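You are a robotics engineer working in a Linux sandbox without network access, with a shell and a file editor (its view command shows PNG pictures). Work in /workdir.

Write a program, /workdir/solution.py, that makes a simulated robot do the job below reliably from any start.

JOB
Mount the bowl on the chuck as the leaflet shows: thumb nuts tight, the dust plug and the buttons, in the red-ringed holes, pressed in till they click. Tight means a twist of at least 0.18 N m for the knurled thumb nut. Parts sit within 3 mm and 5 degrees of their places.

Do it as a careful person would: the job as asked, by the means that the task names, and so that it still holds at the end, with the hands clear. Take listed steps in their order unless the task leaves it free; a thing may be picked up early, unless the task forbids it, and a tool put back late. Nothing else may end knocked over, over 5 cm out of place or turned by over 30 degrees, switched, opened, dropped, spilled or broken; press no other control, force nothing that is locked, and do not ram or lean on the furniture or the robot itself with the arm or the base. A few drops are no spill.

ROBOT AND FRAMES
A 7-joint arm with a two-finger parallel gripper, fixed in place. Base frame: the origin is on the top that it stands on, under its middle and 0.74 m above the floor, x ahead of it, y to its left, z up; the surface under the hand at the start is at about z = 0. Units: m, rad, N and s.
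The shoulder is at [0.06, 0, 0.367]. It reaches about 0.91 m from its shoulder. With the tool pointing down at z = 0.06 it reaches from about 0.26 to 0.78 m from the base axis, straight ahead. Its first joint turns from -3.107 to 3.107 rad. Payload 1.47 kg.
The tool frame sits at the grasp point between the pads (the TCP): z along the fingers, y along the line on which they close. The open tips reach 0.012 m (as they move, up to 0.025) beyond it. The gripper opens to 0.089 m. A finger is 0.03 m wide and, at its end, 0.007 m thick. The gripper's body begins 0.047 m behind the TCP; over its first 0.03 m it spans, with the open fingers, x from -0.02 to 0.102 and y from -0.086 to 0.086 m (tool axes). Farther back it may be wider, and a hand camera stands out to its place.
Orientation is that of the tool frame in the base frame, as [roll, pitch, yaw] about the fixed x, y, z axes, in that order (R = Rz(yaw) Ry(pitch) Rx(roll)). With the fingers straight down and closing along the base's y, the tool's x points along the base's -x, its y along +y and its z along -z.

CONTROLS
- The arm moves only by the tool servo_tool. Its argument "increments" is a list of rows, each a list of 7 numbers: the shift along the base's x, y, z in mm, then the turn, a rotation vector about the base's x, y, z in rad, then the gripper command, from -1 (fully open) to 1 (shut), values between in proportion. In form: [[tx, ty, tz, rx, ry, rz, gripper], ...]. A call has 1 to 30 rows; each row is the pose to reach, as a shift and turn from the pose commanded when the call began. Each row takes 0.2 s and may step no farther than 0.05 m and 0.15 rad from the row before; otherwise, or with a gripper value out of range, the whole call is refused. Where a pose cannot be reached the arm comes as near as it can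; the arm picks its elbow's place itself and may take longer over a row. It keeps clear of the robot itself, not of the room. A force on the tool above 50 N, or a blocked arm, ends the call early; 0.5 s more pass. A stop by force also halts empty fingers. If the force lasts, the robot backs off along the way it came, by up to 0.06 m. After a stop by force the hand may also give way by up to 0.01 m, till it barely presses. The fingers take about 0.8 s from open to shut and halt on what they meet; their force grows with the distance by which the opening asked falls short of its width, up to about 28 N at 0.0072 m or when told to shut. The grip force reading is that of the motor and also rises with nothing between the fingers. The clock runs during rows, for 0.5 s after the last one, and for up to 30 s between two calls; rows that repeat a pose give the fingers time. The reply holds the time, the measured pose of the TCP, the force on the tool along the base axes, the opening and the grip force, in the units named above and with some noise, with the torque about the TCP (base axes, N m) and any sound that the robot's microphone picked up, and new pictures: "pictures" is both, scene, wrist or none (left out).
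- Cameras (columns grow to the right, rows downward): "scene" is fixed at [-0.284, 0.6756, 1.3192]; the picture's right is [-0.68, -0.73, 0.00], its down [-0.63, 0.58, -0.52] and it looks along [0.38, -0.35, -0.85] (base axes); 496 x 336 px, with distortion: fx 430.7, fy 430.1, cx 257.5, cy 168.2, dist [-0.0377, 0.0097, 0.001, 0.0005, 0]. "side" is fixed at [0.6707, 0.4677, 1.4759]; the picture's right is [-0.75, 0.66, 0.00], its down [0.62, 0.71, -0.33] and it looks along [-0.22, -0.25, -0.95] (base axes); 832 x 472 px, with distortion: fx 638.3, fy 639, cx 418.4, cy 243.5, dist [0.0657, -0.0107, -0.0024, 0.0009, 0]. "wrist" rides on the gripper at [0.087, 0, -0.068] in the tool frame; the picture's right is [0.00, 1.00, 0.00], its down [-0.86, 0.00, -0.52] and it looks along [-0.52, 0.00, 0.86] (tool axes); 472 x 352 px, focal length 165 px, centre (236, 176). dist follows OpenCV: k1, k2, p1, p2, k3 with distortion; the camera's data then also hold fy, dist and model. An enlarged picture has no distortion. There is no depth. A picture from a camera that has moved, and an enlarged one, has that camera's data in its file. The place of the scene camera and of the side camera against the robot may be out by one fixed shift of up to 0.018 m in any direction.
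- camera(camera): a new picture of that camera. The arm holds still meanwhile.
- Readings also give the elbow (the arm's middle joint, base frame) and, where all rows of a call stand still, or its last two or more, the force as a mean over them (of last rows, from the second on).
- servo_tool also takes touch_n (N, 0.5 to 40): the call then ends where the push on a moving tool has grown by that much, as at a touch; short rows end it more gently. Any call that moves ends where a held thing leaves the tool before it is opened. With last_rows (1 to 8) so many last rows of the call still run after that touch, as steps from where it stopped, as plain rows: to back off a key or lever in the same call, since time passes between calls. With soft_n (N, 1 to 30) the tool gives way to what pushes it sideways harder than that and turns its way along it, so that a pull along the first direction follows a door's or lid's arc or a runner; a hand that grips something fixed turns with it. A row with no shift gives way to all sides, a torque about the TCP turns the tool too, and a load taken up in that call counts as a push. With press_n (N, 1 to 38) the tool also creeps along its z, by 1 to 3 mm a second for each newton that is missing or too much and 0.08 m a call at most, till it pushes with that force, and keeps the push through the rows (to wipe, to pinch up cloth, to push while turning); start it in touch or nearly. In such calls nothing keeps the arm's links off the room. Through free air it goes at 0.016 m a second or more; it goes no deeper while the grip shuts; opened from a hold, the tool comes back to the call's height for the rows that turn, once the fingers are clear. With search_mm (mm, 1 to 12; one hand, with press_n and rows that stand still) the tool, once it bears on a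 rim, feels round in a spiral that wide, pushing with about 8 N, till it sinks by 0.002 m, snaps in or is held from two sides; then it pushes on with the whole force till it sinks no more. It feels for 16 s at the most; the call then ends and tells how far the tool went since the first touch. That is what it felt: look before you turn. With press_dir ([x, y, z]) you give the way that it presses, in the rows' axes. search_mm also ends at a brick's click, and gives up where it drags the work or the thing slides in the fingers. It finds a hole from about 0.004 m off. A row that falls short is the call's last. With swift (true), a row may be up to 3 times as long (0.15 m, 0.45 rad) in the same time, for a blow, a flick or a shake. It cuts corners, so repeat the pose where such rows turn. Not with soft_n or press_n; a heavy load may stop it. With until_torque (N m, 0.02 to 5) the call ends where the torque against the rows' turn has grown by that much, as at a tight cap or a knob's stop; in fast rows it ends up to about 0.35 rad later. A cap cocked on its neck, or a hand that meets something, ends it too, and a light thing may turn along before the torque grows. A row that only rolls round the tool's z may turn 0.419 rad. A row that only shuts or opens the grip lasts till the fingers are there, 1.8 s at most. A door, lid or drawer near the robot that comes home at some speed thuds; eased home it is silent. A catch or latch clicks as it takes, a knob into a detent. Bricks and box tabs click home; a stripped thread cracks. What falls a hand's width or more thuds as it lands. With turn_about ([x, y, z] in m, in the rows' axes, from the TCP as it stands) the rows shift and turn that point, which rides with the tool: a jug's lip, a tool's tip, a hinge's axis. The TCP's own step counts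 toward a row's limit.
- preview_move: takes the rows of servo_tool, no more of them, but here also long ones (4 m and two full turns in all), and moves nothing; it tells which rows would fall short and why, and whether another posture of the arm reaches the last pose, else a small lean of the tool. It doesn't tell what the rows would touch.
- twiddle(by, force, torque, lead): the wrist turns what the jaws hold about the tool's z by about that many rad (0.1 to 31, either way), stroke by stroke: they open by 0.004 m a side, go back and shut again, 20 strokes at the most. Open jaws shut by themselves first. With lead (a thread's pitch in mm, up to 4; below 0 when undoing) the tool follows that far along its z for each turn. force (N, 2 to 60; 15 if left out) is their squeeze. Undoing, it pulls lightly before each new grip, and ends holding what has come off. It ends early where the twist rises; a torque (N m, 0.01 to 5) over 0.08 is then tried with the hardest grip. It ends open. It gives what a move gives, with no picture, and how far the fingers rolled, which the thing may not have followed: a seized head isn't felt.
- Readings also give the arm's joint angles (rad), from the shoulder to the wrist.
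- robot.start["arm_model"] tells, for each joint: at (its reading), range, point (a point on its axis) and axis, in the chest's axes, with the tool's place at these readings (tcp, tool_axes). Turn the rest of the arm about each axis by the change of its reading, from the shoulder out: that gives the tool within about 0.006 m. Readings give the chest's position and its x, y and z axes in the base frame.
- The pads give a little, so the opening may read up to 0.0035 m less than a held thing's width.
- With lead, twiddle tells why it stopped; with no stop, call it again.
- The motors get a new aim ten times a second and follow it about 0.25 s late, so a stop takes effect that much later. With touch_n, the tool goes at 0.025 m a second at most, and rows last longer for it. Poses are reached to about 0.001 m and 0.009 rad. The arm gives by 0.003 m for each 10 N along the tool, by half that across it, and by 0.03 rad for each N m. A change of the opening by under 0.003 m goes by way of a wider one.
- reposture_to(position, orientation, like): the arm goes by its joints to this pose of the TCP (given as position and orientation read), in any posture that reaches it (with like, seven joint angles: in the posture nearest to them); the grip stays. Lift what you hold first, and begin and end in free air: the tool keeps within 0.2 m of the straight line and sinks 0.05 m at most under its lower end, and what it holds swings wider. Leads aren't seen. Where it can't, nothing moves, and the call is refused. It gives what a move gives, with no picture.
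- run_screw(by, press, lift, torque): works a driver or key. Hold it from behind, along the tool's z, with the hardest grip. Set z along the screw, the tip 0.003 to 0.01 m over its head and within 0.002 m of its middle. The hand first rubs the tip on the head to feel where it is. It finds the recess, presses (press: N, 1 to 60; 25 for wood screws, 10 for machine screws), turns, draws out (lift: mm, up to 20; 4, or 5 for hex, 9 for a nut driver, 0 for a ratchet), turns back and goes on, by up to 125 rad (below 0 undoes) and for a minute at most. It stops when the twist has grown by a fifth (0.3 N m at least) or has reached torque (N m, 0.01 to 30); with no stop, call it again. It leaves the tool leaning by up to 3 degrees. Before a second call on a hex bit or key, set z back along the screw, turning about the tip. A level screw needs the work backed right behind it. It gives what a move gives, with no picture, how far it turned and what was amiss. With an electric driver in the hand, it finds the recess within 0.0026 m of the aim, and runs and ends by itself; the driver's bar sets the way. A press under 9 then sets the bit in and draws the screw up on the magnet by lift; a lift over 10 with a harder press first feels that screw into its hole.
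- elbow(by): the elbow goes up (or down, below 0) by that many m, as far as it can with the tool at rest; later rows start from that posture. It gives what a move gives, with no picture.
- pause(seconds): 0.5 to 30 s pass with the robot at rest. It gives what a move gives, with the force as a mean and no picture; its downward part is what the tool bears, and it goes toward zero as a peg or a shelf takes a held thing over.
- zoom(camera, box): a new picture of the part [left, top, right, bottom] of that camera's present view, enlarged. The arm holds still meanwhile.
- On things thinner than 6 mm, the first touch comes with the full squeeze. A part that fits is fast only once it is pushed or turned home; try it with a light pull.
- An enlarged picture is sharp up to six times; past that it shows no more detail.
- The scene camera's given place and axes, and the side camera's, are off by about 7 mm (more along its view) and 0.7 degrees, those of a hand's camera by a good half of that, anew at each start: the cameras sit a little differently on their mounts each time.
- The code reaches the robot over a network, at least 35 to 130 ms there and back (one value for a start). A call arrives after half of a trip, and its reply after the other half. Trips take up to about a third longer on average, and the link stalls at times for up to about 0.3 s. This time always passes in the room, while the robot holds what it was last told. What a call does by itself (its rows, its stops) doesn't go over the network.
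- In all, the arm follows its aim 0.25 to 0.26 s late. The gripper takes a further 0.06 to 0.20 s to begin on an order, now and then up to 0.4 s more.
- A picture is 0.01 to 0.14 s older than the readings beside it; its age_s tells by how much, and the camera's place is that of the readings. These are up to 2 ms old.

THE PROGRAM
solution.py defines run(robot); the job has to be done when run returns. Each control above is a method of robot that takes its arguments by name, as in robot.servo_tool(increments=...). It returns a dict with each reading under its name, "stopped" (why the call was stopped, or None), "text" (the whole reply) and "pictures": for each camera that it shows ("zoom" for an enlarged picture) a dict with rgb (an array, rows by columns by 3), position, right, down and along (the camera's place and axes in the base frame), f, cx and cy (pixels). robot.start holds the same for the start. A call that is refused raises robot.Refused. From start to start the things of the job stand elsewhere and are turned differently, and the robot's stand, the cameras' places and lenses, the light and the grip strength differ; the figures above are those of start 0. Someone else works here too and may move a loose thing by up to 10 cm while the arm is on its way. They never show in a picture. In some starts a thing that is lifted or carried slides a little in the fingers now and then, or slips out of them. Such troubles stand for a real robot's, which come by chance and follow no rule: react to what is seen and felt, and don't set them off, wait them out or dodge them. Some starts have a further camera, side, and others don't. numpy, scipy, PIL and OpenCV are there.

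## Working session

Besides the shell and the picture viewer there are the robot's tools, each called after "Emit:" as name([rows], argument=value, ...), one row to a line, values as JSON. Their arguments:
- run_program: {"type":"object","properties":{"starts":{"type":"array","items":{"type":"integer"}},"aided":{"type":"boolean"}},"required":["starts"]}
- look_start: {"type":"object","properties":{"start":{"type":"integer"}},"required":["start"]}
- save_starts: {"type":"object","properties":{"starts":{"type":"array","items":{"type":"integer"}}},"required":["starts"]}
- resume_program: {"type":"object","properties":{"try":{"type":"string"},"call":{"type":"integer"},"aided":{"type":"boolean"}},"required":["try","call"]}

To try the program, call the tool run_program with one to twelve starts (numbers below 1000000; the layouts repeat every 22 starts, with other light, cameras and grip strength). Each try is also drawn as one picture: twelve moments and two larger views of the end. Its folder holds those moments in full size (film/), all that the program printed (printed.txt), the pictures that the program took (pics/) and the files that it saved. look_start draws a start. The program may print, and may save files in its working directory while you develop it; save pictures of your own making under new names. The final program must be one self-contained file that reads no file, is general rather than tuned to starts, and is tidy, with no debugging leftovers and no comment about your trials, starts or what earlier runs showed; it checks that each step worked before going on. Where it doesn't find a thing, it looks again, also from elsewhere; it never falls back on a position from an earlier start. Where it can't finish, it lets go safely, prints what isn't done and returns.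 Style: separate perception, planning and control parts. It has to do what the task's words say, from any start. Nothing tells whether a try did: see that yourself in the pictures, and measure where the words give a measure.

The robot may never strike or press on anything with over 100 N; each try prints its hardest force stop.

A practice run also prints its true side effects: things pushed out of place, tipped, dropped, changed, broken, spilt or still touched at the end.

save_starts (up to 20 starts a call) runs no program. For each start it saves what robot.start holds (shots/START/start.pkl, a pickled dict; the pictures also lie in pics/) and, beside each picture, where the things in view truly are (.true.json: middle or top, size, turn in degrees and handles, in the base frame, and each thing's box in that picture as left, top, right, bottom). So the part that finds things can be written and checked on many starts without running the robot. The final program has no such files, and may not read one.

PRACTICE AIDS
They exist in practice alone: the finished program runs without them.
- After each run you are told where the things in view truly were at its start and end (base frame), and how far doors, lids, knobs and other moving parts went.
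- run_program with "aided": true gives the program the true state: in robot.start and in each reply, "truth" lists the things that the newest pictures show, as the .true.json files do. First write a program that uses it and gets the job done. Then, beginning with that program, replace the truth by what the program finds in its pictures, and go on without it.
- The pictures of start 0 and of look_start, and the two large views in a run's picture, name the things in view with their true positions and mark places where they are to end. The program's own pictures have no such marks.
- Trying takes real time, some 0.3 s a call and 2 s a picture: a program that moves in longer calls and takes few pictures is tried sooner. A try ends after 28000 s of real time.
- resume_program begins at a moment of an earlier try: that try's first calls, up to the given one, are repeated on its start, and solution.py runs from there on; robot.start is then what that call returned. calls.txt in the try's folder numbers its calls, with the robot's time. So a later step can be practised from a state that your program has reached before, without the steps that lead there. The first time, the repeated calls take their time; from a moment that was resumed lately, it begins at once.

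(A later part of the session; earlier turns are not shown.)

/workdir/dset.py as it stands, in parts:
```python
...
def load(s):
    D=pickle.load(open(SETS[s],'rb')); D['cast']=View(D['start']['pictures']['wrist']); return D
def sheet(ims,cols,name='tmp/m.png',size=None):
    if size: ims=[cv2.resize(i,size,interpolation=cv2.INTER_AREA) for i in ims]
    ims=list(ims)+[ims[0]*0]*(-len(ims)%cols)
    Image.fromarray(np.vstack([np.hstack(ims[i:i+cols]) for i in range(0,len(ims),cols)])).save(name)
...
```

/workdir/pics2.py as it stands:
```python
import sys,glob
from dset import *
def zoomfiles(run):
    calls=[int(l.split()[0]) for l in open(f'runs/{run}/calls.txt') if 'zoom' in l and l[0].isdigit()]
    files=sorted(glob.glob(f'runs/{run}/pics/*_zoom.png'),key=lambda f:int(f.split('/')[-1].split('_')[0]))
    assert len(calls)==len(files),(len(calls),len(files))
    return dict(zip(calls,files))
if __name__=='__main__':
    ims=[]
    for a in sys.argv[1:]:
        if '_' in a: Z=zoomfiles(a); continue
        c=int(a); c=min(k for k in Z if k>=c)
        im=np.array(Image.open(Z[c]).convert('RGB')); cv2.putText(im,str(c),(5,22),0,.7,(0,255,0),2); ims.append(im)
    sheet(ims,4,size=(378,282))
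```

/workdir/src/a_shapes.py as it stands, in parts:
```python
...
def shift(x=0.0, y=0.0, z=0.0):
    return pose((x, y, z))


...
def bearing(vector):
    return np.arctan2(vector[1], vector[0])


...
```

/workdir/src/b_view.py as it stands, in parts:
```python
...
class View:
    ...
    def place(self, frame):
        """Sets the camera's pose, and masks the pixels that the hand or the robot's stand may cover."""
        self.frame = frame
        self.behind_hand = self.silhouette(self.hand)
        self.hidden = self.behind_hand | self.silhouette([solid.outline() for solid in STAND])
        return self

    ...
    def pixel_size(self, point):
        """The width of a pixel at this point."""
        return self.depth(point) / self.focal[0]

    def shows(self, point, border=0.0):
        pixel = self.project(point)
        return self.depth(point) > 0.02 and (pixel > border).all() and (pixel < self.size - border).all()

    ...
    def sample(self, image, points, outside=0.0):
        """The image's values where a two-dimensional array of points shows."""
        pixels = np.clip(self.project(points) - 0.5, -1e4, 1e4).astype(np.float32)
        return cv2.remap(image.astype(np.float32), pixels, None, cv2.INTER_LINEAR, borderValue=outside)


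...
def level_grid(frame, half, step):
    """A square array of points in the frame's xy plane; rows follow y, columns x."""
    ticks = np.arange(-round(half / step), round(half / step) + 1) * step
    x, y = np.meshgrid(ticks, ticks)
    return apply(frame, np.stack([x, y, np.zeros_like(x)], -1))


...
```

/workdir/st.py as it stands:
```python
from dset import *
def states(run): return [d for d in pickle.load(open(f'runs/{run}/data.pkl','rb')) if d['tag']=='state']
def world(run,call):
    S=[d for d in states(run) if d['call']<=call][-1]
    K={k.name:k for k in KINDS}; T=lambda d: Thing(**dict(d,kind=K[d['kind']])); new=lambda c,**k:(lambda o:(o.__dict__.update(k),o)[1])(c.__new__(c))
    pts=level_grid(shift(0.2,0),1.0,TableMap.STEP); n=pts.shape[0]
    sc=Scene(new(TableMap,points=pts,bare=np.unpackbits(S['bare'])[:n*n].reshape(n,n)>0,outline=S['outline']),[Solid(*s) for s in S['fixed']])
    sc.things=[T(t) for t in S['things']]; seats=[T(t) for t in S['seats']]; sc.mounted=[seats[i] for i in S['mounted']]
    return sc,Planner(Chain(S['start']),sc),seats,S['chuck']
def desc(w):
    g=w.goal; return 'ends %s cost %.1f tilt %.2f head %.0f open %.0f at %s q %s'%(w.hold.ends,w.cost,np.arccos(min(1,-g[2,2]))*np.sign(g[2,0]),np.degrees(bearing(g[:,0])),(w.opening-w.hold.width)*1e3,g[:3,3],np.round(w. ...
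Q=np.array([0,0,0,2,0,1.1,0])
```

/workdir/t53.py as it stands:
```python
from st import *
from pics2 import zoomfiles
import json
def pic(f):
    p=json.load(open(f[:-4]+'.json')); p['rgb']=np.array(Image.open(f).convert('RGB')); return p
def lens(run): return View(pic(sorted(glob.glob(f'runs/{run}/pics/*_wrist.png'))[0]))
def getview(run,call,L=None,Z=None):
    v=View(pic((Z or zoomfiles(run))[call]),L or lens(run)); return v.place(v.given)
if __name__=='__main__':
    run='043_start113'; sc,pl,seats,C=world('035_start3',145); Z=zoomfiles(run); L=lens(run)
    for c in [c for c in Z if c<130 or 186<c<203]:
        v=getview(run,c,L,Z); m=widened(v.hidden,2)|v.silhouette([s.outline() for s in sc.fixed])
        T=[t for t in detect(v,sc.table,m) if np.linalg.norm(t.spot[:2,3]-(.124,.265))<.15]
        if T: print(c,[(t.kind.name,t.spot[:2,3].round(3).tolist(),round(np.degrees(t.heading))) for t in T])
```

Emit:
run_program(starts=[113,117,209,210,211,212,213,214,215,216,217,218], aided=true)

```text
start 113: the program ran to its end; ended at 1662 s after 608 calls; force stops 0; side effects: none; picture: runs/044_start113/film.png
truly, at the start (base frame, m): bowl jaw middle [0.124, 0.265, 0.005], turned -33.0 degrees; bowl jaw middle [0.157, 0.489, 0.005], turned -171.0 degrees; bowl jaw middle [0.395, 0.338, 0.005], turned 30.0 degrees; bowl jaw middle [0.462, 0.566, 0.005], turned 128.0 degrees; upturned cherry bowl middle [0.535, -0.318, 0.035], turned -5.0 degrees; red dust plug middle [0.402, -0.126, 0.02], turned 25.0 degrees; knurled thumb nut middle [0.349, -0.272, 0.009], turned 42.0 degrees; rubber button middle [0.334, -0.357, 0.015], turned -179.0 degrees; rubber button middle [0.123, -0.207, 0.015], turned 110.0 degrees; knurled thumb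 nut middle [0.536, -0.013, 0.009], turned -108.0 degrees; rubber button middle [0.294, -0.417, 0.015], turned 134.0 degrees; rubber button middle [0.493, -0.145, 0.015], turned 124.0 degrees; knurled thumb nut middle [0.411, -0.268, 0.009], turned -133.0 degrees; rubber button middle [0.072, -0.336, 0.015], turned 165.0 degrees; rubber button middle [0.486, 0.06, 0.015], turned 127.0 degrees; knurled thumb nut middle [0.614, -0.157, 0.009], turned 139.0 degrees
truly, at the end (base frame, m): bowl jaw middle [0.33, 0.139, 0.093], turned 0.0 degrees; bowl jaw middle [0.261, 0.07, 0.093], turned 89.0 degrees; bowl jaw middle [0.399, 0.07, 0.093], turned -90.0 degrees; bowl jaw middle [0.33, 0.001, 0.093], turned 180.0 degrees; upturned cherry bowl middle [0.33, 0.07, 0.133], turned 40.0 degrees; red dust plug middle [0.33, 0.07, 0.088], turned 41.0 degrees; knurled thumb nut middle [0.33, 0.116, 0.107], turned -85.0 degrees; rubber button middle [0.248, 0.105, 0.104], turned -104.0 degrees; rubber button middle [0.364, 0.152, 0.104], turned 155.0 degrees; knurled thumb nut middle [0.376, 0.07, 0.107], turned -19.0 degrees; rubber button middle [0.364, -0.012, 0.104], turned -150.0 degrees; rubber button middle [0.412, 0.105, 0.104], turned -161.0 degrees; knurled thumb nut middle [0.284, 0.07, 0.107], turned 9.0 degrees; rubber button middle [0.296, -0.012, 0.104], turned -105.0 degrees; rubber button middle [0.413, 0.036, 0.104], turned 127.0 degrees; knurled thumb nut middle [0.33, 0.024, 0.107], turned -160.0 degrees
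[607] done
calls 608 real 2140s cpu 73s

start 117: the program ran to its end; ended at 1762 s after 727 calls; force stops 0; side effects: none; picture: runs/044_start117/film.png
truly, at the start (base frame, m): bowl jaw middle [0.178, 0.312, 0.005], turned 28.0 degrees; bowl jaw middle [0.158, 0.497, 0.005], turned 158.0 degrees; bowl jaw middle [0.365, 0.357, 0.005], turned -1.0 degrees; bowl jaw middle [0.456, 0.553, 0.005], turned -98.0 degrees; upturned cherry bowl middle [0.564, -0.326, 0.035], turned -117.0 degrees; red dust plug middle [0.216, -0.064, 0.013], turned 153.0 degrees; knurled thumb nut middle [0.451, 0.174, 0.009], turned 9.0 degrees; rubber button middle [0.396, -0.277, 0.015], turned 81.0 degrees; knurled thumb nut middle [0.465, -0.07, 0.009], turned 25.0 degrees; rubber button middle [0.435, -0.183, 0.015], turned -145.0 degrees; rubber button middle [0.213, -0.008, 0.015], turned -137.0 degrees; knurled thumb nut middle [0.387, 0.226, 0.009], turned -91.0 degrees; rubber button middle [0.137, -0.233, 0.015], turned -48.0 degrees; rubber button middle [0.36, -0.113, 0.015], turned 164.0 degrees; knurled thumb nut middle [0.548, 0.015, 0.009], turned 83.0 degrees; rubber button middle [0.351, -0.267, 0.015], turned 71.0 degrees
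truly, at the end (base frame, m): bowl jaw middle [0.33, 0.001, 0.093], turned -180.0 degrees; bowl jaw middle [0.329, 0.139, 0.093], turned 1.0 degrees; bowl jaw middle [0.399, 0.07, 0.093], turned -90.0 degrees; bowl jaw middle [0.261, 0.069, 0.093], turned 91.0 degrees; upturned cherry bowl middle [0.329, 0.07, 0.133], turned -87.0 degrees; red dust plug middle [0.33, 0.07, 0.088], turned -154.0 degrees; knurled thumb nut middle [0.284, 0.07, 0.107], turned -54.0 degrees; rubber button middle [0.247, 0.103, 0.104], turned -177.0 degrees; rubber button middle [0.412, 0.104, 0.104], turned 142.0 degrees; knurled thumb nut middle [0.376, 0.07, 0.107], turned 6.0 degrees; rubber button middle [0.364, -0.012, 0.104], turned -130.0 degrees; rubber button middle [0.248, 0.035, 0.104], turned -26.0 degrees; knurled thumb nut middle [0.33, 0.024, 0.107], turned -26.0 degrees; rubber button middle [0.363, 0.153, 0.104], turned 42.0 degrees; rubber button middle [0.296, -0.012, 0.104], turned -151.0 degrees; knurled thumb nut middle [0.33, 0.116, 0.107], turned 139.0 degrees
[241] setback: the jaw cannot be looked at jaw upright [0.592  0.3492]
[722] done
calls 723 real 2336s cpu 97s

start 209: the program ran to its end; ended at 1924 s after 820 calls; force stops 0; side effects: bj jaw3 is still touched; picture: runs/044_start209/film.png
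truly, at the start (base frame, m): bowl jaw middle [0.006, 0.318, 0.005], turned 66.0 degrees; bowl jaw middle [-0.126, 0.41, 0.005], turned -135.0 degrees; bowl jaw middle [0.16, 0.414, 0.005], turned 146.0 degrees; bowl jaw middle [0.007, 0.573, 0.005], turned -44.0 degrees; upturned cherry bowl middle [0.649, 0.125, 0.035], turned -176.0 degrees; red dust plug middle [0.39, 0.262, 0.02], turned -75.0 degrees; knurled thumb nut middle [0.411, 0.184, 0.009], turned 51.0 degrees; rubber button middle [0.58, -0.243, 0.015], turned -146.0 degrees; rubber button middle [0.495, 0.176, 0.015], turned 113.0 degrees; knurled thumb nut middle [0.481, 0.291, 0.009], turned -15.0 degrees; rubber button middle [0.376, -0.202, 0.015], turned -136.0 degrees; rubber button middle [0.545, -0.175, 0.015], turned 51.0 degrees; knurled thumb nut middle [0.511, -0.002, 0.009], turned -94.0 degrees; rubber button middle [0.15, -0.052, 0.015], turned -52.0 degrees; rubber button middle [0.521, -0.268, 0.015], turned -101.0 degrees; knurled thumb nut middle [0.618, -0.079, 0.009], turned -177.0 degrees
truly, at the end (base frame, m): bowl jaw middle [0.303, 0.261, 0.093], turned -45.0 degrees; bowl jaw middle [0.206, 0.261, 0.093], turned 45.0 degrees; bowl jaw middle [0.303, 0.163, 0.093], turned -136.0 degrees; bowl jaw middle [0.205, 0.164, 0.093], turned 133.0 degrees; upturned cherry bowl middle [0.254, 0.213, 0.133], turned -176.0 degrees; red dust plug middle [0.254, 0.212, 0.088], turned -60.0 degrees; knurled thumb nut middle [0.222, 0.18, 0.107], turned 97.0 degrees; rubber button middle [0.219, 0.131, 0.104], turned 124.0 degrees; rubber button middle [0.336, 0.177, 0.104], turned 128.0 degrees; knurled thumb nut middle [0.287, 0.18, 0.107], turned 25.0 degrees; rubber button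 middle [0.288, 0.294, 0.104], turned -61.0 degrees; rubber button middle [0.221, 0.295, 0.104], turned 127.0 degrees; knurled thumb nut middle [0.287, 0.245, 0.107], turned -160.0 degrees; rubber button middle [0.336, 0.246, 0.104], turned -13.0 degrees; rubber button middle [0.172, 0.18, 0.104], turned -86.0 degrees; knurled thumb nut middle [0.222, 0.245, 0.107], turned -42.0 degrees
[322] setback: the thumb nut is not in the fingers thumb nut upright [ 0.6187 -0.0787]
[375] setback: the thumb nut is not in the fingers thumb nut upright [-0.2798  0.3003]
[623] setback: what was taken for a button is none button upright [0.0679 0.1552]
[628] setback: the button is not where it was button upright [ 0.361  -0.2081]
[819] done
calls 820 real 3218s cpu 118s

start 210: the program ran to its end; ended at 1955 s after 861 calls; force stops 0; side effects: bj jaw3 is still touched; picture: runs/044_start210/film.png
truly, at the start (base frame, m): bowl jaw middle [0.078, 0.278, 0.005], turned 45.0 degrees; bowl jaw middle [-0.148, 0.248, 0.005], turned -127.0 degrees; bowl jaw middle [0.202, 0.458, 0.005], turned 54.0 degrees; bowl jaw middle [0.078, 0.606, 0.005], turned -34.0 degrees; upturned cherry bowl middle [0.658, -0.027, 0.035], turned -108.0 degrees; red dust plug middle [0.363, -0.189, 0.02], turned -12.0 degrees; knurled thumb nut middle [0.209, 0.083, 0.009], turned 71.0 degrees; rubber button middle [0.156, 0.016, 0.015], turned 129.0 degrees; rubber button middle [0.586, -0.211, 0.015], turned -23.0 degrees; knurled thumb nut middle [0.482, 0.157, 0.009], turned -100.0 degrees; rubber button middle [0.423, 0.032, 0.015], turned 60.0 degrees; rubber button middle [0.312, 0.053, 0.009], turned 49.0 degrees; knurled thumb nut middle [0.372, 0.081, 0.009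], turned -3.0 degrees; rubber button middle [0.47, 0.315, 0.015], turned -127.0 degrees; rubber button middle [0.507, -0.226, 0.015], turned -105.0 degrees; knurled thumb nut middle [0.52, 0.075, 0.009], turned 106.0 degrees
truly, at the end (base frame, m): bowl jaw middle [0.303, 0.164, 0.093], turned -135.0 degrees; bowl jaw middle [0.206, 0.262, 0.093], turned 44.0 degrees; bowl jaw middle [0.303, 0.261, 0.093], turned -45.0 degrees; bowl jaw middle [0.205, 0.164, 0.093], turned 133.0 degrees; upturned cherry bowl middle [0.255, 0.211, 0.133], turned -93.0 degrees; red dust plug middle [0.254, 0.212, 0.088], turned 63.0 degrees; knurled thumb nut middle [0.222, 0.18, 0.107], turned -162.0 degrees; rubber button middle [0.221, 0.295, 0.104], turned 98.0 degrees; rubber button middle [0.219, 0.131, 0.104], turned 128.0 degrees; knurled thumb nut middle [0.287, 0.245, 0.107], turned -136.0 degrees; rubber button middle [0.288, 0.294, 0.104], turned 63.0 degrees; rubber button middle [0.172, 0.18, 0.104], turned 125.0 degrees; knurled thumb nut middle [0.287, 0.18, 0.107], turned 9.0 degrees; rubber button middle [0.336, 0.179, 0.104], turned -127.0 degrees; rubber button middle [0.172, 0.248, 0.104], turned -15.0 degrees; knurled thumb nut middle [0.222, 0.245, 0.107], turned -80.0 degrees
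[120] setback: what was taken for a button is none button upright [0.073  0.1463]
[262] setback: the jaw cannot be reached jaw upright [0.3426 0.5216]
[278] setback: the jaw cannot be reached jaw upright [0.2559 0.6316]
[287] setback: the jaw cannot be looked at jaw upright [0.3291 0.5559]
[293] setback: the jaw cannot be reached jaw upright [0.2374 0.6346]
[583] setback: the fingers did not close on the button as they should button upright [0.4234 0.0326]
[859] done
calls 860 real 3231s cpu 127s

start 211: the program ran to its end; ended at 2239 s after 917 calls; force stops 0; side effects: none; picture: runs/044_start211/film.png
truly, at the start (base frame, m): bowl jaw middle [0.19, 0.21, 0.005], turned 2.0 degrees; bowl jaw middle [0.208, 0.517, 0.005], turned -146.0 degrees; bowl jaw middle [0.391, 0.311, 0.005], turned -2.0 degrees; bowl jaw middle [0.42, 0.526, 0.005], turned 54.0 degrees; upturned cherry bowl middle [0.507, -0.343, 0.035], turned 7.0 degrees; red dust plug middle [0.444, -0.125, 0.02], turned -139.0 degrees; knurled thumb nut middle [0.425, -0.073, 0.009], turned -44.0 degrees; rubber button middle [0.266, -0.12, 0.015], turned -87.0 degrees; rubber button middle [0.221, -0.393, 0.015], turned -132.0 degrees; knurled thumb nut middle [0.469, 0.004, 0.009], turned 97.0 degrees; rubber button middle [0.377, -0.174, 0.015], turned 168.0 degrees; rubber button middle [0.157, -0.381, 0.015], turned -5.0 degrees; knurled thumb nut middle [0.532, 0.048, 0.009], turned 105.0 degrees; rubber button middle [0.456, -0.189, 0.015], turned -84.0 degrees; rubber button middle [0.26, -0.231, 0.015], turned -116.0 degrees; knurled thumb nut middle [0.459, 0.117, 0.009], turned 61.0 degrees
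truly, at the end (base frame, m): bowl jaw middle [0.331, 0.139, 0.093], turned -1.0 degrees; bowl jaw middle [0.261, 0.069, 0.093], turned 91.0 degrees; bowl jaw middle [0.399, 0.069, 0.093], turned -91.0 degrees; bowl jaw middle [0.33, 0.001, 0.093], turned 180.0 degrees; upturned cherry bowl middle [0.33, 0.07, 0.133], turned 52.0 degrees; red dust plug middle [0.33, 0.07, 0.088], turned -79.0 degrees; knurled thumb nut middle [0.376, 0.07, 0.107], turned -34.0 degrees; rubber button middle [0.411, 0.035, 0.104], turned -43.0 degrees; rubber button middle [0.247, 0.103, 0.104], turned -57.0 degrees; knurled thumb nut middle [0.33, 0.024, 0.107], turned 167.0 degrees; rubber button middle [0.413, 0.103, 0.104], turned -147.0 degrees; rubber button middle [0.249, 0.034, 0.104], turned -153.0 degrees; knurled thumb nut middle [0.33, 0.116, 0.107], turned -145.0 degrees; rubber button middle [0.365, 0.152, 0.104], turned -39.0 degrees; rubber button middle [0.297, 0.153, 0.104], turned -26.0 degrees; knurled thumb nut middle [0.284, 0.07, 0.107], turned 89.0 degrees
[196] setback: the jaw is not in the fingers jaw upright [0.1892 0.2092]
[424] setback: the thumb nut is not in the fingers thumb nut upright [ 0.3205 -0.3402]
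[447] setback: the thumb nut is not in the fingers thumb nut lying [ 0.2967 -0.3415]
[821] setback: the button is not where it was button upright [0.1145 0.0879]
[912] done
calls 913 real 2810s cpu 139s

start 212: the program ran to its end; ended at 1907 s after 714 calls; force stops 0; side effects: none; picture: runs/044_start212/film.png
truly, at the start (base frame, m): bowl jaw middle [0.217, 0.121, 0.005], turned 87.0 degrees; bowl jaw middle [0.074, 0.274, 0.005], turned 81.0 degrees; bowl jaw middle [0.186, 0.459, 0.005], turned -1.0 degrees; bowl jaw middle [-0.031, 0.469, 0.005], turned -6.0 degrees; upturned cherry bowl middle [0.7, 0.545, 0.035], turned 72.0 degrees; red dust plug middle [0.453, 0.626, 0.02], turned -176.0 degrees; knurled thumb nut middle [0.654, 0.372, 0.009], turned -148.0 degrees; rubber button middle [0.621, 0.025, 0.015], turned 76.0 degrees; rubber button middle [0.841, 0.202, 0.015], turned 51.0 degrees; knurled thumb nut middle [0.373, 0.619, 0.009], turned -49.0 degrees; rubber button middle [0.533, 0.39, 0.015], turned 51.0 degrees; rubber button middle [0.578, 0.044, 0.015], turned 8.0 degrees; knurled thumb nut middle [0.485, 0.563, 0.009], turned -98.0 degrees; rubber button middle [0.607, -0.021, 0.015], turned 115.0 degrees; rubber button middle [0.551, 0.106, 0.015], turned 40.0 degrees; knurled thumb nut middle [0.411, 0.454, 0.009], turned 80.0 degrees
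truly, at the end (base frame, m): bowl jaw middle [0.399, 0.33, 0.093], turned -90.0 degrees; bowl jaw middle [0.33, 0.399, 0.093], turned 0.0 degrees; bowl jaw middle [0.329, 0.261, 0.093], turned 179.0 degrees; bowl jaw middle [0.261, 0.331, 0.093], turned 89.0 degrees; upturned cherry bowl middle [0.33, 0.331, 0.133], turned -60.0 degrees; red dust plug middle [0.33, 0.33, 0.088], turned 32.0 degrees; knurled thumb nut middle [0.33, 0.376, 0.107], turned 129.0 degrees; rubber button middle [0.364, 0.412, 0.104], turned 151.0 degrees; rubber button middle [0.247, 0.297, 0.104], turned -143.0 degrees; rubber button middle [0.295, 0.249, 0.104], turned 66.0 degrees; rubber button middle [0.413, 0.364, 0.104], turned 52.0 degrees; knurled thumb nut middle [0.33, 0.284, 0.107], turned 112.0 degrees; rubber button middle [0.296, 0.412, 0.104], turned 175.0 degrees; rubber button middle [0.413, 0.296, 0.104], turned 55.0 degrees; knurled thumb nut middle [0.284, 0.33, 0.107], turned -169.0 degrees; rubber button middle [0.363, 0.248, 0.104], turned -91.0 degrees
[597] setback: what was taken for a button is none button upright [0.4199 0.7848]
[713] done
calls 714 real 2525s cpu 106s

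start 213: the program ran to its end; ended at 1814 s after 725 calls; force stops 0; side effects: none; picture: runs/044_start213/film.png
truly, at the start (base frame, m): bowl jaw middle [0.287, 0.179, 0.005], turned -36.0 degrees; bowl jaw middle [0.251, 0.46, 0.005], turned -67.0 degrees; bowl jaw middle [0.466, 0.159, 0.005], turned -111.0 degrees; bowl jaw middle [0.45, 0.43, 0.005], turned 95.0 degrees; upturned cherry bowl middle [0.567, -0.402, 0.035], turned -5.0 degrees; red dust plug middle [0.363, -0.523, 0.02], turned -74.0 degrees; knurled thumb nut middle [0.525, -0.154, 0.009], turned 66.0 degrees; rubber button middle [0.265, -0.523, 0.015], turned 146.0 degrees; rubber button middle [0.451, -0.173, 0.015], turned 161.0 degrees; knurled thumb nut middle [0.364, -0.401, 0.009], turned 94.0 degrees; rubber button middle [0.359, -0.16, 0.015], turned -52.0 degrees; rubber button middle [0.411, -0.32, 0.015], turned -68.0 degrees; knurled thumb nut middle [0.423, -0.379, 0.009], turned -98.0 degrees; rubber button middle [0.459, 0.01, 0.015], turned -99.0 degrees; rubber button middle [0.481, -0.055, 0.015], turned 24.0 degrees; knurled thumb nut middle [0.563, -0.098, 0.009], turned 15.0 degrees
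truly, at the end (base frame, m): bowl jaw middle [0.331, -0.099, 0.093], turned -179.0 degrees; bowl jaw middle [0.261, -0.029, 0.093], turned 89.0 degrees; bowl jaw middle [0.399, -0.03, 0.093], turned -90.0 degrees; bowl jaw middle [0.329, 0.039, 0.093], turned 1.0 degrees; upturned cherry bowl middle [0.33, -0.03, 0.133], turned 25.0 degrees; red dust plug middle [0.33, -0.03, 0.088], turned -104.0 degrees; knurled thumb nut middle [0.33, -0.076, 0.107], turned -105.0 degrees; rubber button middle [0.248, 0.005, 0.104], turned 26.0 degrees; rubber button middle [0.365, -0.111, 0.104], turned 160.0 degrees; knurled thumb nut middle [0.284, -0.03, 0.107], turned -116.0 degrees; rubber button middle [0.295, 0.052, 0.104], turned -139.0 degrees; rubber button middle [0.412, 0.004, 0.104], turned -23.0 degrees; knurled thumb nut middle [0.33, 0.016, 0.107], turned -11.0 degrees; rubber button middle [0.247, -0.063, 0.104], turned 168.0 degrees; rubber button middle [0.297, -0.112, 0.104], turned 10.0 degrees; knurled thumb nut middle [0.376, -0.03, 0.107], turned -106.0 degrees
[241] setback: the jaw is not in the fingers jaw upright [0.4498 0.4304]
[631] setback: the button is not where it was button upright [ 0.7735 -0.2585]
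[724] done
calls 725 real 2423s cpu 106s

start 214: the program ran to its end; ended at 1686 s after 699 calls; force stops 0; side effects: none; picture: runs/044_start214/film.png
truly, at the start (base frame, m): bowl jaw middle [0.242, 0.182, 0.005], turned -12.0 degrees; bowl jaw middle [0.14, 0.374, 0.005], turned -126.0 degrees; bowl jaw middle [0.41, 0.165, 0.005], turned 80.0 degrees; bowl jaw middle [0.39, 0.377, 0.005], turned -68.0 degrees; upturned cherry bowl middle [0.38, -0.331, 0.035], turned -4.0 degrees; red dust plug middle [0.5, -0.066, 0.02], turned -2.0 degrees; knurled thumb nut middle [0.068, -0.262, 0.009], turned -47.0 degrees; rubber button middle [0.262, -0.188, 0.015], turned 98.0 degrees; rubber button middle [0.283, -0.493, 0.015], turned -29.0 degrees; knurled thumb nut middle [0.509, -0.127, 0.009], turned 134.0 degrees; rubber button middle [0.003, -0.363, 0.015], turned 82.0 degrees; rubber button middle [0.222, -0.54, 0.015], turned -15.0 degrees; knurled thumb nut middle [0.575, -0.305, 0.009], turned -112.0 degrees; rubber button middle [0.082, -0.448, 0.015], turned 143.0 degrees; knurled thumb nut middle [0.421, 0.034, 0.009], turned -165.0 degrees; rubber button middle [0.011, -0.303, 0.015], turned 4.0 degrees
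truly, at the end (base frame, m): bowl jaw middle [0.281, -0.099, 0.093], turned -179.0 degrees; bowl jaw middle [0.211, -0.03, 0.093], turned 90.0 degrees; bowl jaw middle [0.349, -0.03, 0.093], turned -91.0 degrees; bowl jaw middle [0.281, 0.039, 0.093], turned -1.0 degrees; upturned cherry bowl middle [0.28, -0.03, 0.133], turned 26.0 degrees; red dust plug middle [0.28, -0.03, 0.088], turned -2.0 degrees; knurled thumb nut middle [0.28, 0.016, 0.107], turned 97.0 degrees; rubber button middle [0.247, -0.113, 0.104], turned 173.0 degrees; rubber button middle [0.315, 0.051, 0.104], turned 46.0 degrees; knurled thumb nut middle [0.326, -0.03, 0.107], turned 25.0 degrees; rubber button middle [0.362, -0.065, 0.104], turned 143.0 degrees; rubber button middle [0.247, 0.052, 0.104], turned 15.0 degrees; knurled thumb nut middle [0.234, -0.03, 0.107], turned -40.0 degrees; rubber button middle [0.363, 0.004, 0.104], turned -157.0 degrees; rubber button middle [0.198, -0.064, 0.104], turned -92.0 degrees; knurled thumb nut middle [0.28, -0.076, 0.107], turned 97.0 degrees
[67] setback: the fingers did not close on the thumb nut as they should thumb nut upright [0.4212 0.0338]
[691] done
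calls 692 real 2150s cpu 89s

start 215: the program ran to its end; ended at 1792 s after 702 calls; force stops 0; side effects: none; picture: runs/044_start215/film.png
truly, at the start (base frame, m): bowl jaw middle [0.244, 0.136, 0.005], turned -18.0 degrees; bowl jaw middle [0.197, 0.408, 0.005], turned -51.0 degrees; bowl jaw middle [0.433, 0.171, 0.005], turned -33.0 degrees; bowl jaw middle [0.446, 0.419, 0.005], turned 7.0 degrees; upturned cherry bowl middle [0.499, -0.358, 0.035], turned -90.0 degrees; red dust plug middle [0.065, -0.252, 0.02], turned 21.0 degrees; knurled thumb nut middle [0.514, -0.051, 0.009], turned -9.0 degrees; rubber button middle [0.254, -0.142, 0.015], turned 19.0 degrees; rubber button middle [0.172, -0.318, 0.015], turned -76.0 degrees; knurled thumb nut middle [0.441, -0.153, 0.009], turned 175.0 degrees; rubber button middle [0.101, -0.389, 0.015], turned -38.0 degrees; rubber button middle [0.472, -0.106, 0.015], turned 66.0 degrees; knurled thumb nut middle [0.502, 0.024, 0.009], turned 30.0 degrees; rubber button middle [0.564, -0.254, 0.015], turned 94.0 degrees; rubber button middle [0.414, -0.233, 0.015], turned 167.0 degrees; knurled thumb nut middle [0.342, -0.414, 0.009], turned 96.0 degrees
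truly, at the end (base frame, m): bowl jaw middle [0.33, -0.099, 0.093], turned -179.0 degrees; bowl jaw middle [0.33, 0.039, 0.093], turned 0.0 degrees; bowl jaw middle [0.399, -0.031, 0.093], turned -91.0 degrees; bowl jaw middle [0.261, -0.031, 0.093], turned 91.0 degrees; upturned cherry bowl middle [0.331, -0.031, 0.133], turned 15.0 degrees; red dust plug middle [0.33, -0.03, 0.088], turned 97.0 degrees; knurled thumb nut middle [0.33, 0.016, 0.107], turned -72.0 degrees; rubber button middle [0.248, -0.065, 0.104], turned 52.0 degrees; rubber button middle [0.413, 0.003, 0.104], turned 103.0 degrees; knurled thumb nut middle [0.33, -0.076, 0.107], turned 124.0 degrees; rubber button middle [0.296, 0.053, 0.104], turned 67.0 degrees; rubber button middle [0.296, -0.113, 0.104], turned 51.0 degrees; knurled thumb nut middle [0.376, -0.03, 0.107], turned -18.0 degrees; rubber button middle [0.365, 0.052, 0.104], turned 139.0 degrees; rubber button middle [0.411, -0.065, 0.104], turned -178.0 degrees; knurled thumb nut middle [0.284, -0.03, 0.107], turned -165.0 degrees
[497] setback: the button is not where it was button upright [ 0.1589 -0.3103]
[640] setback: the button is not where it was button upright [0.0271 0.4438]
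[701] done
calls 702 real 2277s cpu 93s

start 216: the program ran to its end; ended at 1884 s after 692 calls; force stops 0; side effects: none; picture: runs/044_start216/film.png
truly, at the start (base frame, m): bowl jaw middle [0.21, 0.119, 0.005], turned 32.0 degrees; bowl jaw middle [0.112, 0.35, 0.005], turned 124.0 degrees; bowl jaw middle [0.392, 0.137, 0.005], turned 92.0 degrees; bowl jaw middle [0.323, 0.385, 0.005], turned 149.0 degrees; upturned cherry bowl middle [0.473, -0.505, 0.035], turned 79.0 degrees; red dust plug middle [0.411, -0.308, 0.02], turned -148.0 degrees; knurled thumb nut middle [0.456, -0.119, 0.009], turned -70.0 degrees; rubber button middle [0.065, -0.482, 0.015], turned 118.0 degrees; rubber button middle [0.059, -0.243, 0.015], turned 101.0 degrees; knurled thumb nut middle [0.563, -0.274, 0.009], turned -38.0 degrees; rubber button middle [0.461, -0.329, 0.015], turned -143.0 degrees; rubber button middle [0.368, -0.356, 0.015], turned 30.0 degrees; knurled thumb nut middle [0.494, -0.244, 0.009], turned -126.0 degrees; rubber button middle [0.264, -0.602, 0.015], turned -147.0 degrees; rubber button middle [0.276, -0.358, 0.015], turned -143.0 degrees; knurled thumb nut middle [0.321, -0.228, 0.009], turned 10.0 degrees
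truly, at the end (base frame, m): bowl jaw middle [0.349, -0.081, 0.093], turned -91.0 degrees; bowl jaw middle [0.211, -0.08, 0.093], turned 90.0 degrees; bowl jaw middle [0.279, -0.011, 0.093], turned 1.0 degrees; bowl jaw middle [0.28, -0.149, 0.093], turned 180.0 degrees; upturned cherry bowl middle [0.28, -0.08, 0.133], turned -41.0 degrees; red dust plug middle [0.28, -0.08, 0.088], turned 77.0 degrees; knurled thumb nut middle [0.326, -0.08, 0.107], turned -89.0 degrees; rubber button middle [0.198, -0.115, 0.104], turned 163.0 degrees; rubber button middle [0.313, 0.003, 0.104], turned -170.0 degrees; knurled thumb nut middle [0.28, -0.126, 0.107], turned -132.0 degrees; rubber button middle [0.198, -0.046, 0.104], turned -113.0 degrees; rubber button middle [0.245, 0.002, 0.104], turned 76.0 degrees; knurled thumb nut middle [0.234, -0.08, 0.107], turned 1.0 degrees; rubber button middle [0.314, -0.162, 0.104], turned -70.0 degrees; rubber button middle [0.363, -0.047, 0.104], turned -98.0 degrees; knurled thumb nut middle [0.28, -0.034, 0.107], turned -131.0 degrees
[67] setback: the fingers did not close on the thumb nut as they should thumb nut upright [ 0.3215 -0.2277]
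[459] setback: the button is not where it was button upright [ 0.0485 -0.2382]
[682] done
calls 683 real 2511s cpu 95s

start 217: the program ran to its end; ended at 1995 s after 865 calls; force stops 0; side effects: none; picture: runs/044_start217/film.png
truly, at the start (base frame, m): bowl jaw middle [0.187, 0.26, 0.005], turned -117.0 degrees; bowl jaw middle [0.137, 0.5, 0.005], turned -179.0 degrees; bowl jaw middle [0.445, 0.307, 0.005], turned -50.0 degrees; bowl jaw middle [0.371, 0.528, 0.005], turned 25.0 degrees; upturned cherry bowl middle [0.533, -0.243, 0.035], turned 36.0 degrees; red dust plug middle [0.503, -0.092, 0.02], turned 173.0 degrees; knurled thumb nut middle [0.356, -0.12, 0.009], turned -172.0 degrees; rubber button middle [0.446, -0.099, 0.015], turned -41.0 degrees; rubber button middle [0.151, -0.293, 0.015], turned -141.0 degrees; knurled thumb nut middle [0.526, 0.091, 0.009], turned -122.0 degrees; rubber button middle [0.353, -0.315, 0.015], turned -48.0 degrees; rubber button middle [0.121, -0.395, 0.015], turned -15.0 degrees; knurled thumb nut middle [0.541, 0.036, 0.009], turned 95.0 degrees; rubber button middle [0.348, -0.273, 0.015], turned -171.0 degrees; rubber button middle [0.081, -0.28, 0.015], turned 145.0 degrees; knurled thumb nut middle [0.326, -0.231, 0.009], turned 170.0 degrees
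truly, at the end (base frame, m): bowl jaw middle [0.399, 0.069, 0.093], turned -92.0 degrees; bowl jaw middle [0.33, 0.001, 0.093], turned 180.0 degrees; bowl jaw middle [0.331, 0.139, 0.093], turned -1.0 degrees; bowl jaw middle [0.261, 0.07, 0.093], turned 90.0 degrees; upturned cherry bowl middle [0.329, 0.071, 0.133], turned 125.0 degrees; red dust plug middle [0.33, 0.07, 0.088], turned -112.0 degrees; knurled thumb nut middle [0.33, 0.116, 0.107], turned -153.0 degrees; rubber button middle [0.413, 0.102, 0.104], turned -11.0 degrees; rubber button middle [0.248, 0.036, 0.104], turned -96.0 degrees; knurled thumb nut middle [0.376, 0.07, 0.107], turned -109.0 degrees; rubber button middle [0.247, 0.104, 0.104], turned 27.0 degrees; rubber button middle [0.364, -0.012, 0.104], turned 165.0 degrees; knurled thumb nut middle [0.284, 0.07, 0.107], turned 123.0 degrees; rubber button middle [0.297, 0.152, 0.104], turned -66.0 degrees; rubber button middle [0.296, -0.012, 0.104], turned -125.0 degrees; knurled thumb nut middle [0.33, 0.024, 0.107], turned -109.0 degrees
[161] setback: the jaw is not in the fingers jaw upright [0.4452 0.3066]
[236] setback: the jaw is not in the fingers jaw upright [0.1374 0.5008]
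[281] setback: the thumb nut is not in the fingers thumb nut upright [ 0.3564 -0.1206]
[291] setback: the thumb nut stands askew thumb nut upright [ 0.3495 -0.1164]
[608] setback: the button is not where it was button upright [ 0.1392 -0.2939]
[693] setback: the button is not in the fingers button upright [ 0.1206 -0.3949]
[864] done
calls 865 real 2593s cpu 120s

start 218: the program ran to its end; ended at 1844 s after 809 calls; force stops 0; side effects: none; picture: runs/044_start218/film.png
truly, at the start (base frame, m): bowl jaw middle [0.242, 0.18, 0.005], turned -103.0 degrees; bowl jaw middle [0.056, 0.284, 0.005], turned 74.0 degrees; bowl jaw middle [0.4, 0.16, 0.005], turned -4.0 degrees; bowl jaw middle [0.449, 0.456, 0.005], turned 1.0 degrees; upturned cherry bowl middle [0.508, -0.332, 0.035], turned 159.0 degrees; red dust plug middle [0.052, -0.344, 0.02], turned 7.0 degrees; knurled thumb nut middle [0.448, -0.049, 0.009], turned 102.0 degrees; rubber button middle [0.227, -0.154, 0.015], turned 132.0 degrees; rubber button middle [0.251, -0.212, 0.009], turned 94.0 degrees; knurled thumb nut middle [0.509, -0.107, 0.009], turned -99.0 degrees; rubber button middle [0.289, -0.223, 0.015], turned 34.0 degrees; rubber button middle [0.101, -0.346, 0.015], turned 162.0 degrees; knurled thumb nut middle [0.469, 0.006, 0.009], turned -173.0 degrees; rubber button middle [0.358, -0.275, 0.015], turned -131.0 degrees; rubber button middle [0.1, -0.45, 0.015], turned 98.0 degrees; knurled thumb nut middle [0.424, -0.194, 0.009], turned -159.0 degrees
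truly, at the end (base frame, m): bowl jaw middle [0.349, -0.03, 0.093], turned -90.0 degrees; bowl jaw middle [0.28, 0.039, 0.093], turned 0.0 degrees; bowl jaw middle [0.28, -0.099, 0.093], turned 180.0 degrees; bowl jaw middle [0.211, -0.029, 0.093], turned 89.0 degrees; upturned cherry bowl middle [0.281, -0.03, 0.133], turned 41.0 degrees; red dust plug middle [0.28, -0.03, 0.088], turned 82.0 degrees; knurled thumb nut middle [0.28, -0.076, 0.107], turned -110.0 degrees; rubber button middle [0.197, -0.063, 0.104], turned 91.0 degrees; rubber button middle [0.314, 0.052, 0.104], turned -99.0 degrees; knurled thumb nut middle [0.234, -0.03, 0.107], turned 33.0 degrees; rubber button middle [0.246, -0.112, 0.104], turned 49.0 degrees; rubber button middle [0.362, 0.004, 0.104], turned -123.0 degrees; knurled thumb nut middle [0.326, -0.03, 0.107], turned 109.0 degrees; rubber button middle [0.362, -0.064, 0.104], turned -101.0 degrees; rubber button middle [0.246, 0.052, 0.104], turned 143.0 degrees; knurled thumb nut middle [0.28, 0.016, 0.107], turned 49.0 degrees
[196] setback: the fingers could not get round the jaw jaw upright [0.2419 0.1798]
[802] done
calls 803 real 2461s cpu 115s
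```

```bash
cd /workdir; ls runs/044_start209 runs/044_start209/film; ls -d runs/*_start{11,12,33,34,209,210,55,56} 2>/dev/null; grep -n -A14 "== fit jaw upright \[0.20[0-9]* *0.16" runs/044_start209/log.txt | cut -c1-260 | head -60;  grep -n -A14 "== fit jaw upright \[0.20[0-9]* *0.16" runs/044_start210/log.txt | cut -c1-260 | head -40
```

```text
runs/044_start209:
calls.txt
data.pkl
film
film.png
log.txt
pics
printed.txt
solution.py

runs/044_start209/film:
00_0s.png
01_45s.png
02_88s.png
03_147s.png
04_215s.png
05_311s.png
06_469s.png
07_821s.png
08_1122s.png
09_1442s.png
10_1684s.png
11_1924s.png
runs/017_start12
runs/027_start11
runs/027_start12
runs/032_start11
runs/032_start12
runs/033_start11
runs/034_start11
runs/035_start33
runs/035_start34
runs/044_start209
runs/044_start210
270:== fit jaw upright [0.2057 0.1634]
271-227 zoom [ 46.  38. 426. 321.] None
272-228 361s reposture_to [ 1.13 -0.52 -0.38  3.   -0.3   0.66 -2.88] -> [0.2254, 0.1826, 0.1713] F [-0.5, 0.5, -1.8] M [0.08, -0.03, 0.02] w 29.8 g26  
273-   way: ends seated cost 1.8 tilt 0.00 open 16 goal [0.2254 0.1832 0.1145]
274-230 zoom [ 46.  38. 426. 321.] None
275-   slid jaw [-0.9  0.   1.6] pitch -2.7
276-231 362s reposture_to [ 1.23 -0.49 -0.48  2.95 -0.33  0.71 -2.86] -> [0.2256, 0.1831, 0.1724] F [0.3, -0.6, -2.2] M [0.1, -0.02, 0.02] w 29.8 g26  
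277-   way: ends seated cost 1.3 tilt 0.05 open 16 goal [0.2257 0.1835 0.1148]
278-233 zoom [ 49.  40. 423. 319.] None
279-234 364s servo_tool (6, [0.0, 0.0, -27.5], 1.0, {'touch_n': 4}) -> [0.2255, 0.1831, 0.1447] F [0.0, -0.5, -2.1] M [0.04, -0.06, 0.01] w 29.8 g26  
280-235 369s servo_tool (30, [0.0, 0.0, -29.1], 1.0, {'touch_n': 3}) -> [0.2262, 0.1837, 0.127] F [0.6, 0.6, -1.7] M [0.05, 0.02, -0.01] w 29.8 g26 stopped in row 22: the force on the tool changed by as much as was asked; t 
281-236 372s servo_tool (5, [0.0, 0.0, 0.0], 1.0, {'press_n': 12, 'press_dir': [0, 0, -1], 'search_mm': 4}) -> [0.2275, 0.1832, 0.1171] F [0.75, -0.93, 4.41] M [0.11, -0.01, -0.03] w 29.8 g26 stopped in row 5: it sank and bears again, or is held from two sides
282-   insert jaw True calls 3 off [ 1.8 -0.3  2.3]
283-237 374s servo_tool (1, [0.0, 0.0, 0.0], -0.03, {}) -> [0.2275, 0.1832, 0.117] F [0.1, 0.03, -0.18] M [0.02, -0.01, 0.02] w 46.0 g0  
284-238 376s servo_tool (7, [0.0, 0.0, 52.0], -0.03, {}) -> [0.2279, 0.1826, 0.1679] F [0.0, -0.9, -0.8] M [0.02, 0.0, -0.01] w 46.0 g0  
442:== fit jaw upright [0.2056 0.1634]
443-347 zoom [ 37.  24. 437. 323.] None
444-348 539s reposture_to [ 1.13 -0.53 -0.38  3.   -0.31  0.66 -2.88] -> [0.2246, 0.1823, 0.1726] F [-0.1, -0.3, -1.8] M [0.06, -0.04, -0.01] w 29.8 g28  
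445-   way: ends seated cost 1.7 tilt -0.00 open 16 goal [0.225  0.1828 0.1154]
446-350 zoom [ 37.  24. 437. 323.] None
447-351 542s servo_tool (6, [0.0, 0.0, -27.5], 1.0, {'touch_n': 4}) -> [0.2242, 0.1826, 0.1449] F [-0.3, 0.5, -2.0] M [0.05, -0.05, -0.03] w 29.8 g28  
448-352 545s servo_tool (30, [0.0, 0.0, -29.1], 1.0, {'touch_n': 3}) -> [0.225, 0.1833, 0.1354] F [-0.9, 0.8, -1.6] M [0.05, -0.04, 0.01] w 29.8 g28 stopped in row 14: the force on the tool changed by as much as was asked; t 
449-353 552s servo_tool (5, [0.0, 0.0, 0.0], 1.0, {'press_n': 12, 'press_dir': [0, 0, -1], 'search_mm': 4}) -> [0.2257, 0.1819, 0.1177] F [-0.39, -0.77, 4.01] M [0.1, -0.06, -0.01] w 29.8 g28 stopped in row 5: it sank and bears again, or is held from two sides
450-   insert jaw True calls 3 off [ 0.7 -0.9  2.3]
451-354 553s servo_tool (1, [0.0, 0.0, 0.0], -0.03, {}) -> [0.2257, 0.182, 0.1178] F [-0.01, -0.11, -0.17] M [-0.02, -0.01, -0.01] w 46.1 g0  
452-355 555s servo_tool (7, [0.0, 0.0, 50.7], -0.03, {}) -> [0.2257, 0.181, 0.1672] F [0.0, 0.6, 0.5] M [0.05, 0.0, 0.02] w 46.1 g0  
453-356 557s reposture_to [ 0.67 -0.53  0.    2.86 -0.    0.81 -2.68] -> [0.2757, 0.1708, 0.2203] F [-0.3, -0.2, -0.1] M [-0.03, -0.02, 0.01] w 46.1 g0  
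454-357 558s servo_tool (1, [0.0, 0.0, 0.0], -1.0, {}) -> [0.2756, 0.1709, 0.2202] F [-0.29, -0.03, -0.22] M [-0.03, -0.01, -0.02] w 88.6 g0  
455-358 zoom [154.  15. 318. 138.] None
456-   rings [array([-1. , -0.7]), array([-0. , -0.5])]
```

View /workdir/runs/044_start209/film.png

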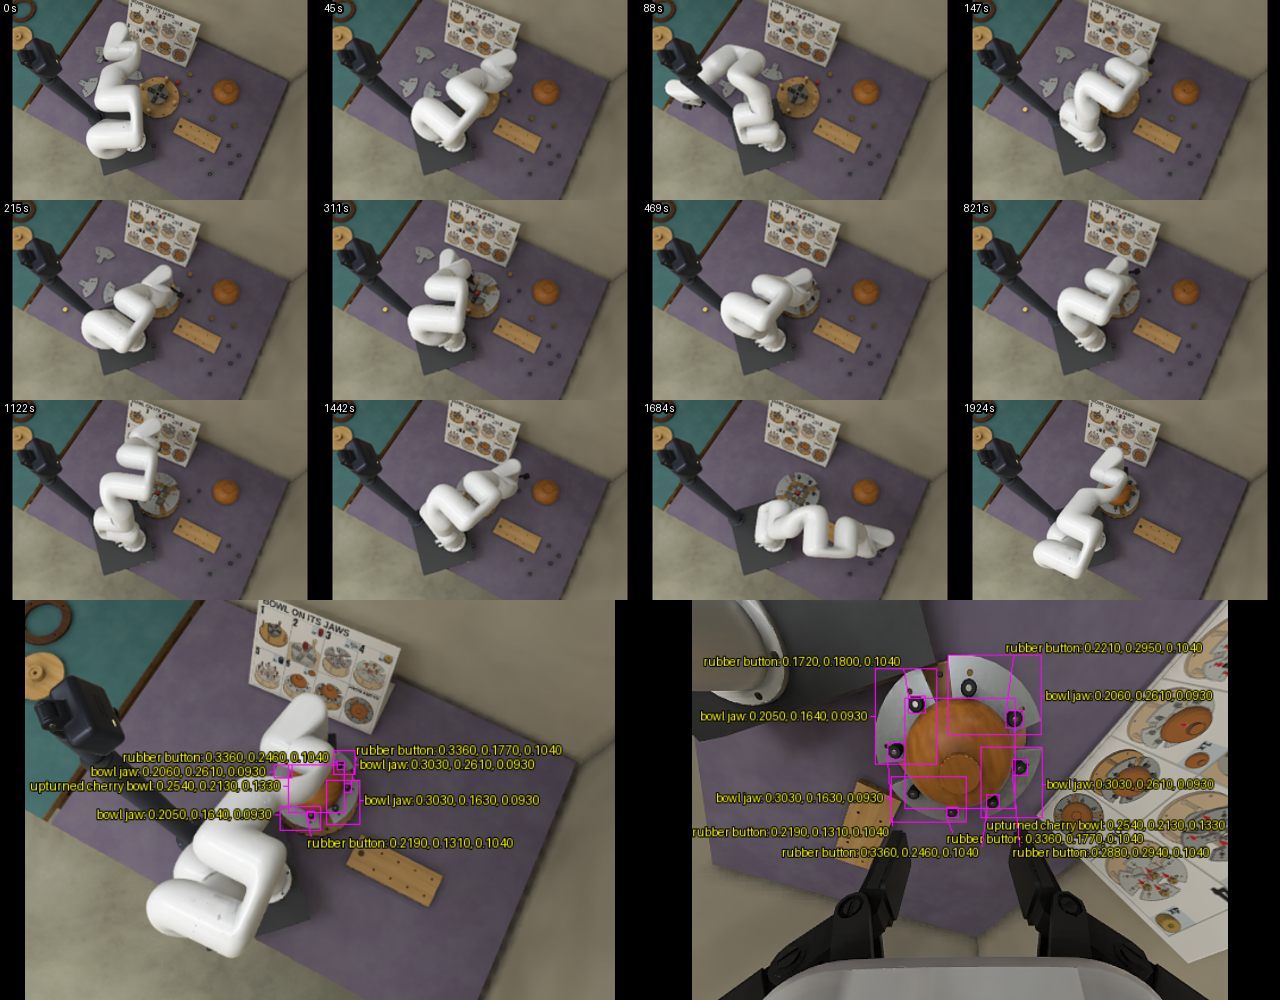

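```bash
cd /workdir && cat > t60.py <<'EOF'
from t53 import *
ims=[]
for run in sys.argv[1:]:
    ST=states(run); Z=zoomfiles(run); L=lens(run); S=ST[5]; C=S['chuck']
    print(run,'chuck',C[:3,3],np.degrees(bearing(C[:,0])))
    corner=np.array([0.1345,0.193,0.098]); best=[]
    for c in Z:
        if c<S['call']-4: continue
        p=json.load(open(Z[c][:-4]+'.json')); v=getview(run,c,L,Z); v.place(v.given@S['seat'])
        if v.shows(corner,25) and v.pixel_size(corner)<.0007: best.append((v.pixel_size(corner),c,v))
    best.sort(key=lambda b:b[0])
    for ps,c,v in best[:4]:
        print(c,ps,v.position)
        g=level_grid(shift(*corner),.03,.0002); im=np.dstack([v.sample(v.rgb[...,i],g) for i in range(3)]); im=(255*(im/255)**.6).astype(np.uint8)[::-1].copy()
        cv2.line(im,(int((.136-corner[0]+.03)/.0002),0),(int((.136-corner[0]+.03)/.0002),20),(0,255,0)); ims.append(im)
sheet(ims,4)
EOF
python t60.py 044_start209 044_start210 035_start33
```

```text
044_start209 chuck [0.2545 0.2122 0.    ] -45.020911456064624
622 0.0004880917242121722 [0.1322 0.3549 0.1653]
619 0.0005512646051116147 [0.0451 0.3633 0.165 ]
044_start210 chuck [0.2545 0.2122 0.    ] -45.075404562671714
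799 0.00017694220000869702 [0.2185 0.2702 0.2103]
859 0.0005639106928923698 [0.2337 0.1337 0.2922]
035_start33 chuck [0.2543 0.212  0.    ] -44.960024262145936
735 0.00017729140349233177 [0.2299 0.269  0.21  ]
560 0.00036694085525108643 [0.0674 0.2869 0.2218]
557 0.0005365845337878298 [0.0164 0.3635 0.1749]
786 0.0006247917473032523 [0.2341 0.2962 0.2943]
```

View /workdir/tmp/m.png

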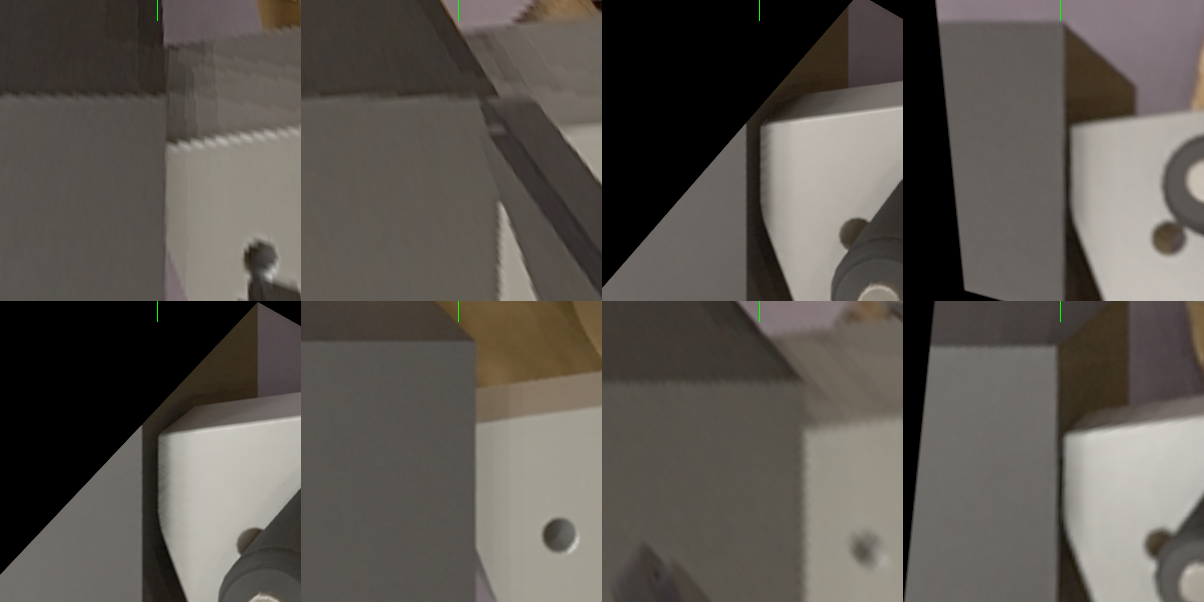

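```bash
cd /workdir && sed -n 232,242p runs/044_start209/calls.txt | cut -c1-150; cat > solution.py <<'EOF'
import numpy as np
def run(robot):
    r=robot.pause(seconds=1)
    print([ (t['name'],t['centre'],t.get('turn'),t.get('tilt')) for t in robot.camera(camera='wrist').get('truth',[]) if 'jaw' in t['name']])
EOF
```

```text
232 362.2 s preview_move
233 362.3 s zoom
234 364.1 s servo_tool
235 369.1 s servo_tool
236 372.5 s servo_tool
237 373.7 s servo_tool
238 375.6 s servo_tool
239 377.2 s reposture_to
240 378.6 s servo_tool
241 378.7 s zoom
242 381.9 s reposture_to
```

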